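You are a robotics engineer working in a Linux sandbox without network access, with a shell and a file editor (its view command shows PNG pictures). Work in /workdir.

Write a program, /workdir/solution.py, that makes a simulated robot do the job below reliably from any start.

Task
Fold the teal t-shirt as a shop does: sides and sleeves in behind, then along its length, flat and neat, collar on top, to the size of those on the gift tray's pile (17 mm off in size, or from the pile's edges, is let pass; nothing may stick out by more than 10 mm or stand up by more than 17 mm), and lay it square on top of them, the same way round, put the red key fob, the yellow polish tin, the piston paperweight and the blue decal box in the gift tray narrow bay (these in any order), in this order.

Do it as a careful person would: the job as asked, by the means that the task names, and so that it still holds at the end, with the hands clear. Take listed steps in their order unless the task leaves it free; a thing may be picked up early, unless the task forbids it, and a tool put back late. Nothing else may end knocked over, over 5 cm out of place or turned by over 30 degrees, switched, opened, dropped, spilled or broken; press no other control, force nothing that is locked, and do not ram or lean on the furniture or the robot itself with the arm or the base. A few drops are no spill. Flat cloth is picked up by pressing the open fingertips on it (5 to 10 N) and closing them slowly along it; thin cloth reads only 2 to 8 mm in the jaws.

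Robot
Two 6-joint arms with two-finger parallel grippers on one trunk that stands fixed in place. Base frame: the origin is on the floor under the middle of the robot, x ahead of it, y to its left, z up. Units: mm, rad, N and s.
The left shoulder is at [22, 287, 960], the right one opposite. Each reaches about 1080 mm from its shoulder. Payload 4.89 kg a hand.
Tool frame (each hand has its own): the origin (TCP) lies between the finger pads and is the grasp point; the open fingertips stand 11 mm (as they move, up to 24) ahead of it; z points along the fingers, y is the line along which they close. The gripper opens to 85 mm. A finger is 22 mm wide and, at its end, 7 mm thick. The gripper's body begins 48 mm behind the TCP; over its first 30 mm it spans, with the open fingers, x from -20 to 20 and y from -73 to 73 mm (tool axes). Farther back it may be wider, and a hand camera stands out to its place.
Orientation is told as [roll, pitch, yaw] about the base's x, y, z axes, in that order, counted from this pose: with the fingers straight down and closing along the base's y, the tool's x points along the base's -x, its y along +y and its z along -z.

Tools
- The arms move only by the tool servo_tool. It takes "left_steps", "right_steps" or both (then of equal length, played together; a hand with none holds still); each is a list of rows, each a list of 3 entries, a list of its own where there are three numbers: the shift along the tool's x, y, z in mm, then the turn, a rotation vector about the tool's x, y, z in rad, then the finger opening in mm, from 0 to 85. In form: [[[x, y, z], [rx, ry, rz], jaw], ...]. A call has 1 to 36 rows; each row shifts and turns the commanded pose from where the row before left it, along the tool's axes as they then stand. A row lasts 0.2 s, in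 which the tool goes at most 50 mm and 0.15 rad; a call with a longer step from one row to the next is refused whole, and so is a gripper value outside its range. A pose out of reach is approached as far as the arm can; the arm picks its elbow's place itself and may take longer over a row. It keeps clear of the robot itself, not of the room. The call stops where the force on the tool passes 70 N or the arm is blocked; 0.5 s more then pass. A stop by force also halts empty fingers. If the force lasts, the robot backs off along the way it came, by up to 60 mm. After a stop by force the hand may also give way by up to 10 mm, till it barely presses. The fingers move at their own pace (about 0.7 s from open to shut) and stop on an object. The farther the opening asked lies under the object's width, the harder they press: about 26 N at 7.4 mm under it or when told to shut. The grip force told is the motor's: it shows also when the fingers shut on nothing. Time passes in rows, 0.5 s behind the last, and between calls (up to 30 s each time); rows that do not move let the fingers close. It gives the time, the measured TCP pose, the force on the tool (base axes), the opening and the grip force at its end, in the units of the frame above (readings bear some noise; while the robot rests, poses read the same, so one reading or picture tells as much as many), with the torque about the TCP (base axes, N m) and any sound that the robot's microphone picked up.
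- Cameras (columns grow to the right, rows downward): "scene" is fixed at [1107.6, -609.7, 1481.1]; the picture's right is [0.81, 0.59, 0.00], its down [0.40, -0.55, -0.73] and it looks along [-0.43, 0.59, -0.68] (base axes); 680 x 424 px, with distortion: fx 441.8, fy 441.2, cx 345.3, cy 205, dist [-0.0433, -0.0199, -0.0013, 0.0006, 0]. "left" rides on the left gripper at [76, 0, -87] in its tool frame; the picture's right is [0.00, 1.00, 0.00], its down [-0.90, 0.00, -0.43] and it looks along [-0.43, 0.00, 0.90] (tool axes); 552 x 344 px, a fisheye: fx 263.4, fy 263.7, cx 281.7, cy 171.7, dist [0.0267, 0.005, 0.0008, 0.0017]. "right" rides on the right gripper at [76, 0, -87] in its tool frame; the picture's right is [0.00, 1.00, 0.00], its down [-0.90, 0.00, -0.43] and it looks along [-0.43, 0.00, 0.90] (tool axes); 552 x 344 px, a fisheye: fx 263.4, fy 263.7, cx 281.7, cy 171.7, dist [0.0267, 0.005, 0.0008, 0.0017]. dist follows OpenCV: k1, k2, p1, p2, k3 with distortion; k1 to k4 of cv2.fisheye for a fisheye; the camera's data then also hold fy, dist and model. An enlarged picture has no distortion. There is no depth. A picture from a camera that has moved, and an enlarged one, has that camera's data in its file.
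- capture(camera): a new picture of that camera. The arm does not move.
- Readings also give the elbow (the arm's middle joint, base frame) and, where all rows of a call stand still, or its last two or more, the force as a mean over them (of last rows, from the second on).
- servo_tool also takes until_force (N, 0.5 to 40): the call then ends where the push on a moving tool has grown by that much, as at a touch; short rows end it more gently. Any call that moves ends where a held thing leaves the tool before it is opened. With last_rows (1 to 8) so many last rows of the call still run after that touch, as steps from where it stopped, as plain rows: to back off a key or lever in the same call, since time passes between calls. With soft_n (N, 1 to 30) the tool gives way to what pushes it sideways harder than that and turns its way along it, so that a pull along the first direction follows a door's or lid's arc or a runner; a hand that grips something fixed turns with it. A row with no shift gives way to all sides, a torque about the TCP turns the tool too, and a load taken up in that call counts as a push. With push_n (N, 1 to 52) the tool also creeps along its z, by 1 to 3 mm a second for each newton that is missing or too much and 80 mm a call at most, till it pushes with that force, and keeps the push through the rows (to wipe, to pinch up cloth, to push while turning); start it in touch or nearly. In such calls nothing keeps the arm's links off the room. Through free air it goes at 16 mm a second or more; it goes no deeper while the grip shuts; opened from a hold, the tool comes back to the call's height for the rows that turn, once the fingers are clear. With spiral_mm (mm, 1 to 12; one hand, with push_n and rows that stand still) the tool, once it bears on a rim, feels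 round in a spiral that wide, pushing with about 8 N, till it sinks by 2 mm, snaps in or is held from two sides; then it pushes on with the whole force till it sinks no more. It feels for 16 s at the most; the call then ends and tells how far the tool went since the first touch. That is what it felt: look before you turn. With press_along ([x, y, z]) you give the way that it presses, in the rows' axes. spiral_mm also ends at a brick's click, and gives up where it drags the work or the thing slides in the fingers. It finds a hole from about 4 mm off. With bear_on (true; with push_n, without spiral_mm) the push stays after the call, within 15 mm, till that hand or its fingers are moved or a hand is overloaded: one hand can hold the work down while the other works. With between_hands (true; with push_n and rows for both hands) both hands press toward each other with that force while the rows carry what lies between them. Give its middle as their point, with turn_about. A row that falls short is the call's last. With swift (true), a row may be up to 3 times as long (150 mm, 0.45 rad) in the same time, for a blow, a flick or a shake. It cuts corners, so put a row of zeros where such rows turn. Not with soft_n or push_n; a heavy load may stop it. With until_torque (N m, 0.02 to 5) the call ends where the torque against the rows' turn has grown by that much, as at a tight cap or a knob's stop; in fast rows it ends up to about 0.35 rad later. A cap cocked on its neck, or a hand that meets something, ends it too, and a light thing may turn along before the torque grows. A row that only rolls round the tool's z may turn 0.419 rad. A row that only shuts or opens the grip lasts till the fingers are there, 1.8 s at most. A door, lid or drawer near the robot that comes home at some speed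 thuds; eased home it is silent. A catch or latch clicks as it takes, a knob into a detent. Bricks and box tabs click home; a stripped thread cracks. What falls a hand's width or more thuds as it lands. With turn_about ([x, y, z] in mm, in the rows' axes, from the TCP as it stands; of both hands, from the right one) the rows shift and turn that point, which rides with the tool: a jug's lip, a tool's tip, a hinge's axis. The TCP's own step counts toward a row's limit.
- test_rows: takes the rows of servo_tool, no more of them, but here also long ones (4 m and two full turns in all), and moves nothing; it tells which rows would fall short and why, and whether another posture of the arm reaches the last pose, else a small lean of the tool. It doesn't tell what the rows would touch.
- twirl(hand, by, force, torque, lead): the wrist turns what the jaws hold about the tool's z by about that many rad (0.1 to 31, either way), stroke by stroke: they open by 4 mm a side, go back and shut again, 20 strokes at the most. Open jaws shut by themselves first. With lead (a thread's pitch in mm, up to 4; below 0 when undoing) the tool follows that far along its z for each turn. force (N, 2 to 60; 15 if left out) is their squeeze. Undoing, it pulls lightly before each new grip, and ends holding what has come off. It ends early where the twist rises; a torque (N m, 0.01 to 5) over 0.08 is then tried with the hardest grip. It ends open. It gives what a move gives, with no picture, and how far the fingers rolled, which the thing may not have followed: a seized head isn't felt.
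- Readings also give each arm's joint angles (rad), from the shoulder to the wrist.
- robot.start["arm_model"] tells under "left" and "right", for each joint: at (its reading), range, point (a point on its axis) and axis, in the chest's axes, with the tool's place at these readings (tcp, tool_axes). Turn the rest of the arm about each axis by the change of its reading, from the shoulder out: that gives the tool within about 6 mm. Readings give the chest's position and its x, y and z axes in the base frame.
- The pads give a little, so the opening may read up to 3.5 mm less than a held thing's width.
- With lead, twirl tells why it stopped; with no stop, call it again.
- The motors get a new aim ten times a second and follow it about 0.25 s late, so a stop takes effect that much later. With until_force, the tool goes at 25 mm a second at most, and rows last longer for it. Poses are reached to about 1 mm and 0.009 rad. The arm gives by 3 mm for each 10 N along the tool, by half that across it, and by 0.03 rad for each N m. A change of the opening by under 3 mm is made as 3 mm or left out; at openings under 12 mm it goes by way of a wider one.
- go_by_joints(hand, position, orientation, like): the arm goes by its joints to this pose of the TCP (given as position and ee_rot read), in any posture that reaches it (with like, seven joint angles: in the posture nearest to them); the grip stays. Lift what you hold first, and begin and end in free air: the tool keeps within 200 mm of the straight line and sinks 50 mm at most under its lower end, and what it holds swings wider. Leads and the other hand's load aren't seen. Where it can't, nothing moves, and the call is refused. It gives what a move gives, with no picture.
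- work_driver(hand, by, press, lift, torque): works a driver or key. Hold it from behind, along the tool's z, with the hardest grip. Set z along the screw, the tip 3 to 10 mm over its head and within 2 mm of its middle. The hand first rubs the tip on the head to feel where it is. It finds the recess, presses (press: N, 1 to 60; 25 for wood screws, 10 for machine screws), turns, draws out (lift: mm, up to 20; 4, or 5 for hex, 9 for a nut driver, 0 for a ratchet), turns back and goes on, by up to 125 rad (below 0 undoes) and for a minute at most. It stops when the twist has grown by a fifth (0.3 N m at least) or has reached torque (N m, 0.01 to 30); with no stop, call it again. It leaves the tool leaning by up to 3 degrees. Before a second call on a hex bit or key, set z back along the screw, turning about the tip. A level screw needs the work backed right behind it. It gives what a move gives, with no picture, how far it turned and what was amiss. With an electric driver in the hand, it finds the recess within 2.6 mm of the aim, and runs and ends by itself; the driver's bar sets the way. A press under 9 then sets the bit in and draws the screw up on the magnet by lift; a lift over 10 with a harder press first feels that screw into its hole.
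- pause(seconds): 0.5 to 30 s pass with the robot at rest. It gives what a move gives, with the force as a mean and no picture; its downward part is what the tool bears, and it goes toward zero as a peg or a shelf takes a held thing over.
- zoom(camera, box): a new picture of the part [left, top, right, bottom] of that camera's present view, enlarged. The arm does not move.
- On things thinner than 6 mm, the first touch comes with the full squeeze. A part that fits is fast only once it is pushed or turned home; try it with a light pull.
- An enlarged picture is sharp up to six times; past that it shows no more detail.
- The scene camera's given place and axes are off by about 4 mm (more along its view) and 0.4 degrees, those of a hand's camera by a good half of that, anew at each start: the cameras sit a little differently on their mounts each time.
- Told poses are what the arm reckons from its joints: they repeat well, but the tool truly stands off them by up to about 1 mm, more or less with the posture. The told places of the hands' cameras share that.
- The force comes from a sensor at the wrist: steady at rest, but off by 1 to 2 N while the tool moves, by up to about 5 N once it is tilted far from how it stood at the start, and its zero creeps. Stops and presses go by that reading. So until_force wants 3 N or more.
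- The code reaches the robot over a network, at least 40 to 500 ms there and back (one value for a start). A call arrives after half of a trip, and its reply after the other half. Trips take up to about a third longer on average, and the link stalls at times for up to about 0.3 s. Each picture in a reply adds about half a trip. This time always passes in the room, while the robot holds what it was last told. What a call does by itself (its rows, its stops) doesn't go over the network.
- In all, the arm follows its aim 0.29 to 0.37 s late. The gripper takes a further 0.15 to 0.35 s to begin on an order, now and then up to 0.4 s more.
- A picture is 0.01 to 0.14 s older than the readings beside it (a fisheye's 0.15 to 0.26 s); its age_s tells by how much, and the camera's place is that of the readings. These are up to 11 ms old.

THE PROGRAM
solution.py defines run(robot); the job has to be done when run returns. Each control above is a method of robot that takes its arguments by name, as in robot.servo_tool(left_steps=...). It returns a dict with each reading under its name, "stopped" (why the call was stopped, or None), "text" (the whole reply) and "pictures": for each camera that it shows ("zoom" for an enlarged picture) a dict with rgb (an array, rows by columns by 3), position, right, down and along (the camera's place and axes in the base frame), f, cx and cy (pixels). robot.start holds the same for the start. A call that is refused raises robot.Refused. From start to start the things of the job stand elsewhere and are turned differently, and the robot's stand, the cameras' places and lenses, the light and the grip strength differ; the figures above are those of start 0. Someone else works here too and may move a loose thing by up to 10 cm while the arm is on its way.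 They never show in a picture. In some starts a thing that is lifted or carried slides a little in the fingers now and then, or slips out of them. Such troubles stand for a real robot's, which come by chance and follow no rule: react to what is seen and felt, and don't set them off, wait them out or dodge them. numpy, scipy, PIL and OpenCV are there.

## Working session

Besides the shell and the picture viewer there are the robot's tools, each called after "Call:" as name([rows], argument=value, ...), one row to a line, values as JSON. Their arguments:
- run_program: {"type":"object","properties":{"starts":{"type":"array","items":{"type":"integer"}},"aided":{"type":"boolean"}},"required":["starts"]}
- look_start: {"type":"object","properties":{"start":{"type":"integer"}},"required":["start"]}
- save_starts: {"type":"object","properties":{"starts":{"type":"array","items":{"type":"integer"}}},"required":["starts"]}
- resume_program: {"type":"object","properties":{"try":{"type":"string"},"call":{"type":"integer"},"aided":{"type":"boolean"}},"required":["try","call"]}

Start 0 reads:
t: 0.0
left_position: [541.6, 144.7, 1069.1]
left_ee_rot: [0.0, 0.0, 0.0]
left_contact_force: [0.0, 0.0, 0.0]
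left_ft_torque: [0.0, 0.0, 0.0]
left_finger_gap: 85.1
left_finger_force: 0.1
left_joint angles: [0.276, 0.126, 0.0, 1.627, 1.751, 1.571, 0.276]
left_elbow: [108.8, 399.0, 1382.0]
right_position: [540.0, -347.2, 1041.0]
right_ee_rot: [0.002, 0.002, 0.0]
right_contact_force: [0.0, 0.0, 0.0]
right_ft_torque: [0.0, 0.0, 0.0]
right_finger_gap: 85.1
right_finger_force: 0.1
right_joint angles: [-0.129, -0.028, 0.0, 1.861, 1.833, 1.569, -0.131]
right_elbow: [49.1, -411.9, 1385.0]
chest position: [0.2, 0.2, 960.1]
chest axes: [[1.0, 0.0, 0.0], [0.0, 1.0, 0.0], [0.0, 0.0, 1.0]]
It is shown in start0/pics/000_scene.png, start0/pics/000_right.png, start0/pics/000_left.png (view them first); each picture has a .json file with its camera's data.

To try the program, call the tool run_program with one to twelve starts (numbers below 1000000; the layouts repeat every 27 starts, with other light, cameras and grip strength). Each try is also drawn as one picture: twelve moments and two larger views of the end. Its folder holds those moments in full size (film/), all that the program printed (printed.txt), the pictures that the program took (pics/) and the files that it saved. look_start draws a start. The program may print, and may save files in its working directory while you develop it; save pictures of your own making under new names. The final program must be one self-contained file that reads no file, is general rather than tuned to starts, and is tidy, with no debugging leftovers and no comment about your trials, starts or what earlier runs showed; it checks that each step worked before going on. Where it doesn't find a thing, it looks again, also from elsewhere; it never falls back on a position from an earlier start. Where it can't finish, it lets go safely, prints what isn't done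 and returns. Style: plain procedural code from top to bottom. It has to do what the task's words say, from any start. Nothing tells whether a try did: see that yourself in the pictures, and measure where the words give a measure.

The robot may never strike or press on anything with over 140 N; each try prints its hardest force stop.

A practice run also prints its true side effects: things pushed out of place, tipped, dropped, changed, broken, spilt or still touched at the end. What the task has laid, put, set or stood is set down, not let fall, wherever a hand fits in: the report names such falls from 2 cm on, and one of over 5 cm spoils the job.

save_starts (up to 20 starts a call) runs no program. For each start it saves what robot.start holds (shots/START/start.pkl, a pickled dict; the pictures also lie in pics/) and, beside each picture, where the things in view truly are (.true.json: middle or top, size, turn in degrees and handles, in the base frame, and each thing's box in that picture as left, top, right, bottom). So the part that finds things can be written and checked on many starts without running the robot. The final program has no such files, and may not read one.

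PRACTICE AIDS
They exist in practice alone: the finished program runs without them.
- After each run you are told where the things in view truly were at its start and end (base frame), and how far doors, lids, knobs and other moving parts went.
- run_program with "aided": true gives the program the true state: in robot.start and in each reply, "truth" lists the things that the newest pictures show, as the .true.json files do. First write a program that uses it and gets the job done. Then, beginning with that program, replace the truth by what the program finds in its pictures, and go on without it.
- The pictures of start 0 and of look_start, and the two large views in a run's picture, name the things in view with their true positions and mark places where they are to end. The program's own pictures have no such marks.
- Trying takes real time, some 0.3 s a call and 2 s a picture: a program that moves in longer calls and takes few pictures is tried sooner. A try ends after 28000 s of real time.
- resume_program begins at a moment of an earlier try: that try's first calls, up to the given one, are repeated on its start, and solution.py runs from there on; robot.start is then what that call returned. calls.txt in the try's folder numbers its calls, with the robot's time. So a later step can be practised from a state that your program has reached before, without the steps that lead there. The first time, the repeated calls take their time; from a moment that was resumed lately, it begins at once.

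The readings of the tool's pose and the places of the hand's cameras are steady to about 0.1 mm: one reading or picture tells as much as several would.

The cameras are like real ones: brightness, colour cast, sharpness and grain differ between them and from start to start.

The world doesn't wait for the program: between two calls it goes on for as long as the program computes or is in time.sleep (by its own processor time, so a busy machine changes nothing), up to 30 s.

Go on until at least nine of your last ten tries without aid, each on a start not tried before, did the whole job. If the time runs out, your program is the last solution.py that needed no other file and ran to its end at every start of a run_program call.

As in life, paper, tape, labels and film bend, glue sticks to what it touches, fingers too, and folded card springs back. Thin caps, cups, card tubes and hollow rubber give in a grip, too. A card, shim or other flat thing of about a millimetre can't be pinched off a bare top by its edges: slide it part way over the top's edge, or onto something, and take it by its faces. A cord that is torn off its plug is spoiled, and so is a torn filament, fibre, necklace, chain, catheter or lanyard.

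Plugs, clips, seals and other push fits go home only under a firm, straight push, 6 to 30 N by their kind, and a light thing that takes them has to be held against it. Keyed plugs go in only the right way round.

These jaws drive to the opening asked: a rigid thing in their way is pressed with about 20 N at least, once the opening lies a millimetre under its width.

```bash
cd /workdir; ls -laR . | head -50; cat start0/pics/*.json; nproc; free -g; python3 -c "import cv2, numpy, scipy; print(cv2.__version__, numpy.__version__, scipy.__version__)"; pip list 2>/dev/null | head -80
```

```text
.:
total 16
drwxr-xr-x  4 agent agent 4096 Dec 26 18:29 .
drwxr-xr-x 22 root  root  4096 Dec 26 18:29 ..
drwxr-xr-x  2 agent agent 4096 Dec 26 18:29 pics
drwxr-xr-x  3 agent agent 4096 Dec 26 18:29 start0

./pics:
total 8
drwxr-xr-x 2 agent agent 4096 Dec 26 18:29 .
drwxr-xr-x 4 agent agent 4096 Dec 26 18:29 ..

./start0:
total 12
drwxr-xr-x 3 agent agent 4096 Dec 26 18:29 .
drwxr-xr-x 4 agent agent 4096 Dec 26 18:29 ..
drwxr-xr-x 2 agent agent 4096 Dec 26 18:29 pics

./start0/pics:
total 888
drwxr-xr-x 2 agent agent   4096 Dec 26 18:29 .
drwxr-xr-x 3 agent agent   4096 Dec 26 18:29 ..
-rw-r--r-- 1 agent agent    267 Jan  1  1970 000_left.json
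-rw-r--r-- 1 agent agent 227994 Jan  1  1970 000_left.png
-rw-r--r-- 1 agent agent    266 Jan  1  1970 000_right.json
-rw-r--r-- 1 agent agent 257317 Jan  1  1970 000_right.png
-rw-r--r-- 1 agent agent    276 Jan  1  1970 000_scene.json
-rw-r--r-- 1 agent agent 399219 Jan  1  1970 000_scene.png
{"position": [466.5, 144.4, 1155.8], "right": [0.0013, 1.0, 0.0015], "down": [0.9028, -0.0017, 0.4301], "along": [0.4301, 0.0008, -0.9028], "f": 263.4, "cx": 281.7, "cy": 171.7, "fy": 263.7, "dist": [0.0267, 0.005, 0.0008, 0.0017], "model": "fisheye", "age_s": 0.194}{"position": [464.6, -346.5, 1127.4], "right": [0.0007, 1.0, 0.0028], "down": [0.903, -0.0018, 0.4296], "along": [0.4296, 0.0022, -0.903], "f": 263.4, "cx": 281.7, "cy": 171.7, "fy": 263.7, "dist": [0.0267, 0.005, 0.0008, 0.0017], "model": "fisheye", "age_s": 0.235}{"position": [1107.6, -609.7, 1481.1], "right": [0.8092, 0.5875, 0.0], "down": [0.4006, -0.5517, -0.7315], "along": [-0.4298, 0.592, -0.6818], "f": 441.8, "cx": 345.3, "cy": 205.0, "fy": 441.2, "dist": [-0.0433, -0.0199, -0.0013, 0.0006, 0], "model": "radial", "age_s": 0.048}2
               total        used        free      shared  buff/cache   available
Mem:               3           0           3           0           0           3
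Swap:              0           0           0
4.12.0 2.3.5 1.16.1
```

View /workdir/start0/pics/000_scene.png

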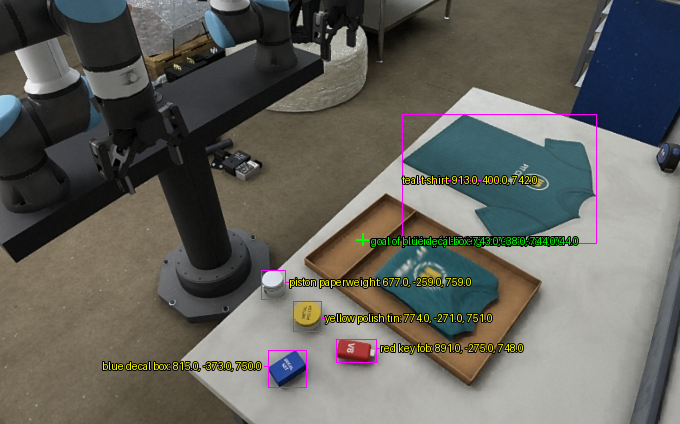

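View /workdir/start0/pics/000_right.png

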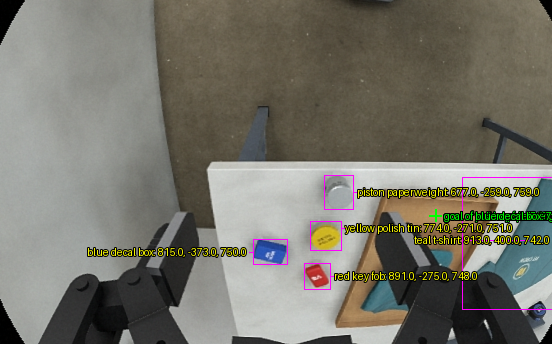

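View /workdir/start0/pics/000_left.png

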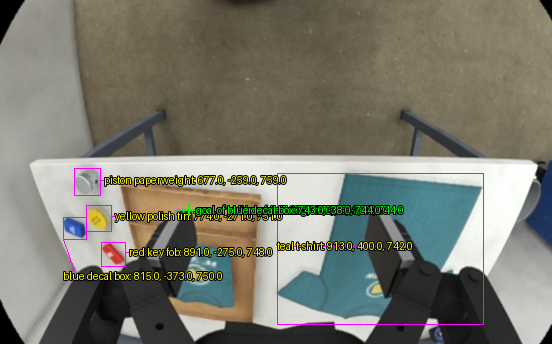

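Call:
save_starts(starts=[0,1,2,3,4,5,6,7,8,9,10,11,12,13,14,15,16,17,18,19])

```text
shots/0: start.pkl, pics/000_scene.true.json, pics/000_right.true.json, pics/000_left.true.json
shots/1: start.pkl, pics/000_scene.true.json, pics/000_right.true.json, pics/000_left.true.json
shots/2: start.pkl, pics/000_scene.true.json, pics/000_right.true.json, pics/000_left.true.json
shots/3: start.pkl, pics/000_scene.true.json, pics/000_right.true.json, pics/000_left.true.json
shots/4: start.pkl, pics/000_scene.true.json, pics/000_right.true.json, pics/000_left.true.json
shots/5: start.pkl, pics/000_scene.true.json, pics/000_right.true.json, pics/000_left.true.json
shots/6: start.pkl, pics/000_scene.true.json, pics/000_right.true.json, pics/000_left.true.json
shots/7: start.pkl, pics/000_scene.true.json, pics/000_right.true.json, pics/000_left.true.json
shots/8: start.pkl, pics/000_scene.true.json, pics/000_right.true.json, pics/000_left.true.json
shots/9: start.pkl, pics/000_scene.true.json, pics/000_right.true.json, pics/000_left.true.json
shots/10: start.pkl, pics/000_scene.true.json, pics/000_right.true.json, pics/000_left.true.json
shots/11: start.pkl, pics/000_scene.true.json, pics/000_right.true.json, pics/000_left.true.json
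shots/12: start.pkl, pics/000_scene.true.json, pics/000_right.true.json, pics/000_left.true.json
shots/13: start.pkl, pics/000_scene.true.json, pics/000_right.true.json, pics/000_left.true.json
shots/14: start.pkl, pics/000_scene.true.json, pics/000_right.true.json, pics/000_left.true.json
shots/15: start.pkl, pics/000_scene.true.json, pics/000_right.true.json, pics/000_left.true.json
shots/16: start.pkl, pics/000_scene.true.json, pics/000_right.true.json, pics/000_left.true.json
shots/17: start.pkl, pics/000_scene.true.json, pics/000_right.true.json, pics/000_left.true.json
shots/18: start.pkl, pics/000_scene.true.json, pics/000_right.true.json, pics/000_left.true.json
shots/19: start.pkl, pics/000_scene.true.json, pics/000_right.true.json, pics/000_left.true.json
```

Call:
look_start(start=1)

```text
t: 0.0
left_position: [548.4, 116.6, 1006.7]
left_ee_rot: [0.0, -0.002, 0.0]
left_contact_force: [0.0, 0.0, 0.0]
left_ft_torque: [0.0, 0.0, 0.0]
left_finger_gap: 85.1
left_finger_force: 0.0
left_joint angles: [0.321, 0.209, 0.0, 1.693, 1.902, 1.571, 0.321]
left_elbow: [142.1, 386.1, 1375.9]
right_position: [677.1, -416.1, 1063.8]
right_ee_rot: [-0.001, 0.0, 0.0]
right_contact_force: [0.0, 0.0, 0.0]
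right_ft_torque: [0.0, 0.0, 0.0]
right_finger_gap: 85.1
right_finger_force: 0.2
right_joint angles: [-0.213, 0.276, 0.0, 1.457, 1.731, 1.571, -0.213]
right_elbow: [173.8, -438.0, 1369.1]
chest position: [0.1, -0.0, 960.1]
chest axes: [[1.0, 0.0, 0.0], [0.0, 1.0, 0.0], [0.0, 0.0, 1.0]]
pictures: runs/002_start1/pics/000_scene.png, runs/002_start1/pics/000_right.png, runs/002_start1/pics/000_left.png
```

```bash
cd /workdir; ls -R shots/0; cat shots/0/pics/000_scene.true.json; python3 -c "
import pickle
s=pickle.load(open('shots/0/start.pkl','rb'))
for k,v in s.items():
    if k=='pictures':
        for c,p in v.items():
            print(c,{kk:(vv if kk!='rgb' else vv.shape) for kk,vv in p.items()})
    else: print(k,repr(v))
"
```

```text
shots/0:
pics
start.pkl

shots/0/pics:
000_left.json
000_left.png
000_left.true.json
000_right.json
000_right.png
000_right.true.json
000_scene.json
000_scene.png
000_scene.true.json
{"time_s": 0.0, "things": [{"name": "teal t-shirt", "centre": [913.0, 400.0, 742.0], "corners": [[1002.0, 138.0, 743.0], [1052.0, 640.0, 743.0], [700.0, 589.0, 742.0], [666.0, 258.0, 742.0]], "top_z": 749.0, "own_corners": [[700.0, 589.0, 742.0], [666.0, 258.0, 742.0], [1002.0, 138.0, 743.0], [1052.0, 640.0, 743.0]], "lies_open": 1.0, "neck": [1115.0, 380.0, 742.0], "box": [402, 114, 596, 243]}, {"name": "red key fob", "centre": [891.0, -275.0, 748.0], "size": [34.0, 68.0, 17.0], "yaw": -64.0, "tilt": 0, "foot_top_z": [740.0, 757.0], "box": [336, 339, 376, 362]}, {"name": "gift tray narrow bay", "top": [743.0, -38.0, 744.0], "size": [272.0, 86.0], "yaw": -96.0}, {"name": "yellow polish tin", "centre": [774.0, -271.0, 751.0], "size": [53.0, 53.0, 22.0], "yaw": 122.0, "tilt": 0, "foot_top_z": [740.0, 762.0], "box": [293, 301, 321, 331]}, {"name": "piston paperweight",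 "centre": [677.0, -259.0, 759.0], "size": [42.0, 42.0, 39.0], "yaw": 171.0, "tilt": 0, "foot_top_z": [740.0, 779.0], "box": [261, 270, 285, 299]}, {"name": "blue decal box", "centre": [815.0, -373.0, 750.0], "size": [34.0, 56.0, 20.0], "yaw": -17.0, "tilt": 0, "foot_top_z": [740.0, 760.0], "box": [268, 350, 306, 387]}]}stopped None
text 't: 0.0\nleft_position: [541.6, 144.7, 1069.1]\nleft_ee_rot: [0.0, 0.0, 0.0]\nleft_contact_force: [0.0, 0.0, 0.0]\nleft_ft_torque: [0.0, 0.0, 0.0]\nleft_finger_gap: 85.1\nleft_finger_force: 0.1\nleft_joint angles: [0.276, 0.126, 0.0, 1.627, 1.751, 1.571, 0.276]\nleft_elbow: [108.8, 399.0, 1382.0]\nright_position: [540.0, -347.2, 1041.0]\nright_ee_rot: [0.002, 0.002, 0.0]\nright_contact_force: [0.0, 0.0, 0.0]\nright_ft_torque: [0.0, 0.0, 0.0]\nright_finger_gap: 85.1\nright_finger_force: 0.1\nright_joint angles: [-0.129, -0.028, 0.0, 1.861, 1.833, 1.569, -0.131]\nright_elbow: [49.1, -411.9, 1385.0]\nchest position: [0.2, 0.2, 960.1]\nchest axes: [[1.0, 0.0, 0.0], [0.0, 1.0, 0.0], [0.0, 0.0, 1.0]]'
t 0.0
left_position [541.6, 144.7, 1069.1]
left_ee_rot [0.0, 0.0, 0.0]
left_contact_force [0.0, 0.0, 0.0]
left_ft_torque [0.0, 0.0, 0.0]
left_finger_gap 85.1
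left_finger_force 0.1
left_joint angles [0.276, 0.126, 0.0, 1.627, 1.751, 1.571, 0.276]
left_elbow [108.8, 399.0, 1382.0]
right_position [540.0, -347.2, 1041.0]
right_ee_rot [0.002, 0.002, 0.0]
right_contact_force [0.0, 0.0, 0.0]
right_ft_torque [0.0, 0.0, 0.0]
right_finger_gap 85.1
right_finger_force 0.1
right_joint angles [-0.129, -0.028, 0.0, 1.861, 1.833, 1.569, -0.131]
right_elbow [49.1, -411.9, 1385.0]
chest position [0.2, 0.2, 960.1]
chest axes [[1.0, 0.0, 0.0], [0.0, 1.0, 0.0], [0.0, 0.0, 1.0]]
scene {'position': array([1107.6, -609.7, 1481.1]), 'right': array([0.8092, 0.5875, 0.    ]), 'down': array([ 0.4006, -0.5517, -0.7315]), 'along': array([-0.4298,  0.592 , -0.6818]), 'f': 441.8, 'cx': 345.3, 'cy': 205.0, 'fy': 441.2, 'dist': array([-0.0433, -0.0199, -0.0013,  0.0006,  0.    ]), 'model': 'radial', 'age_s': 0.048, 'rgb': (424, 680, 3)}
right {'position': array([ 464.6, -346.5, 1127.4]), 'right': array([7.0e-04, 1.0e+00, 2.8e-03]), 'down': array([ 0.903 , -0.0018,  0.4296]), 'along': array([ 0.4296,  0.0022, -0.903 ]), 'f': 263.4, 'cx': 281.7, 'cy': 171.7, 'fy': 263.7, 'dist': array([0.0267, 0.005 , 0.0008, 0.0017]), 'model': 'fisheye', 'age_s': 0.235, 'rgb': (344, 552, 3)}
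left {'position': array([ 466.5,  144.4, 1155.8]), 'right': array([0.0013, 1.    , 0.0015]), 'down': array([ 0.9028, -0.0017,  0.4301]), 'along': array([ 4.301e-01,  8.000e-04, -9.028e-01]), 'f': 263.4, 'cx': 281.7, 'cy': 171.7, 'fy': 263.7, 'dist': array([0.0267, 0.005 , 0.0008, 0.0017]), 'model': 'fisheye', 'age_s': 0.194, 'rgb': (344, 552, 3)}
arm_model {'left': {'at': [0.27559, 0.12479, 0.0, 1.62647, 1.75109, 1.57097, 0.27524], 'range': [[-2.96706, 2.96706], [-1.65806, 1.95477], [0.0, 0.0], [0.03491, 2.86234], [-1.15192, 4.76475], [-2.96706, 2.96706], [-3.05433, 3.05433]], 'point': [[60.0, 420.0, 0.0], [22.5, 287.2, 0.0], [22.5, 287.2, 0.0], [109.0, 398.9, 421.7], [480.1, 293.9, 351.3], [445.6, 171.7, 351.3], [541.8, 144.5, 251.3]], 'axis': [[0.0, 0.0, -1.0], [0.2721, 0.9623, 0.0], [0.0, 0.0, 0.0], [0.2721, 0.9623, 0.0], [-0.2721, -0.9623, 0.0], [0.9623, -0.2721, -0.0002], [0.0002, -0.0002, 1.0]], 'slides': [False, False, False, False, False, False, False], 'tcp': [541.7, 144.6, 109.2], 'tool_axes': [[-1.0, 0.0003, 0.0002], [0.0003, 1.0, 0.0002], [-0.0002, 0.0002, -1.0]]}, 'right': {'at': [-0.12968, -0.02758, 0.0, 1.86087, 1.83207, 1.56957, -0.1302], 'range': [[-2.96706, 2.96706], [-1.65806, 1.95477], [0.0, 0.0], [0.03491, 2.86234], [-1.15192, 4.76475], [-2.96706, 2.96706], [-3.05433, 3.05433]], 'point': [[60.0, -420.0, 0.0], [77.9, -283.2, 0.0], [77.9, -283.2, 0.0], [49.3, -411.5, 424.8], [424.7, -460.5, 323.1], [441.1, -334.6, 323.1], [540.2, -347.4, 223.0]], 'axis': [[0.0, 0.0, 1.0], [0.1294, 0.9916, 0.0], [0.0, 0.0, 0.0], [0.1294, 0.9916, 0.0], [-0.1294, -0.9916, 0.0], [-0.9916, 0.1294, 0.0012], [-0.001, 0.0014, -1.0]], 'slides': [False, False, False, False, False, False, False], 'tcp': [540.0, -347.2, 80.9], 'tool_axes': [[-1.0, -0.0004, 0.001], [-0.0004, 1.0, 0.0014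], [-0.001, 0.0014, -1.0]]}}
```

Call:
save_starts(starts=[20,21,22,23,24,25,26])

```text
shots/20: start.pkl, pics/000_scene.true.json, pics/000_right.true.json, pics/000_left.true.json
shots/21: start.pkl, pics/000_scene.true.json, pics/000_right.true.json, pics/000_left.true.json
shots/22: start.pkl, pics/000_scene.true.json, pics/000_right.true.json, pics/000_left.true.json
shots/23: start.pkl, pics/000_scene.true.json, pics/000_right.true.json, pics/000_left.true.json
shots/24: start.pkl, pics/000_scene.true.json, pics/000_right.true.json, pics/000_left.true.json
shots/25: start.pkl, pics/000_scene.true.json, pics/000_right.true.json, pics/000_left.true.json
shots/26: start.pkl, pics/000_scene.true.json, pics/000_right.true.json, pics/000_left.true.json
```

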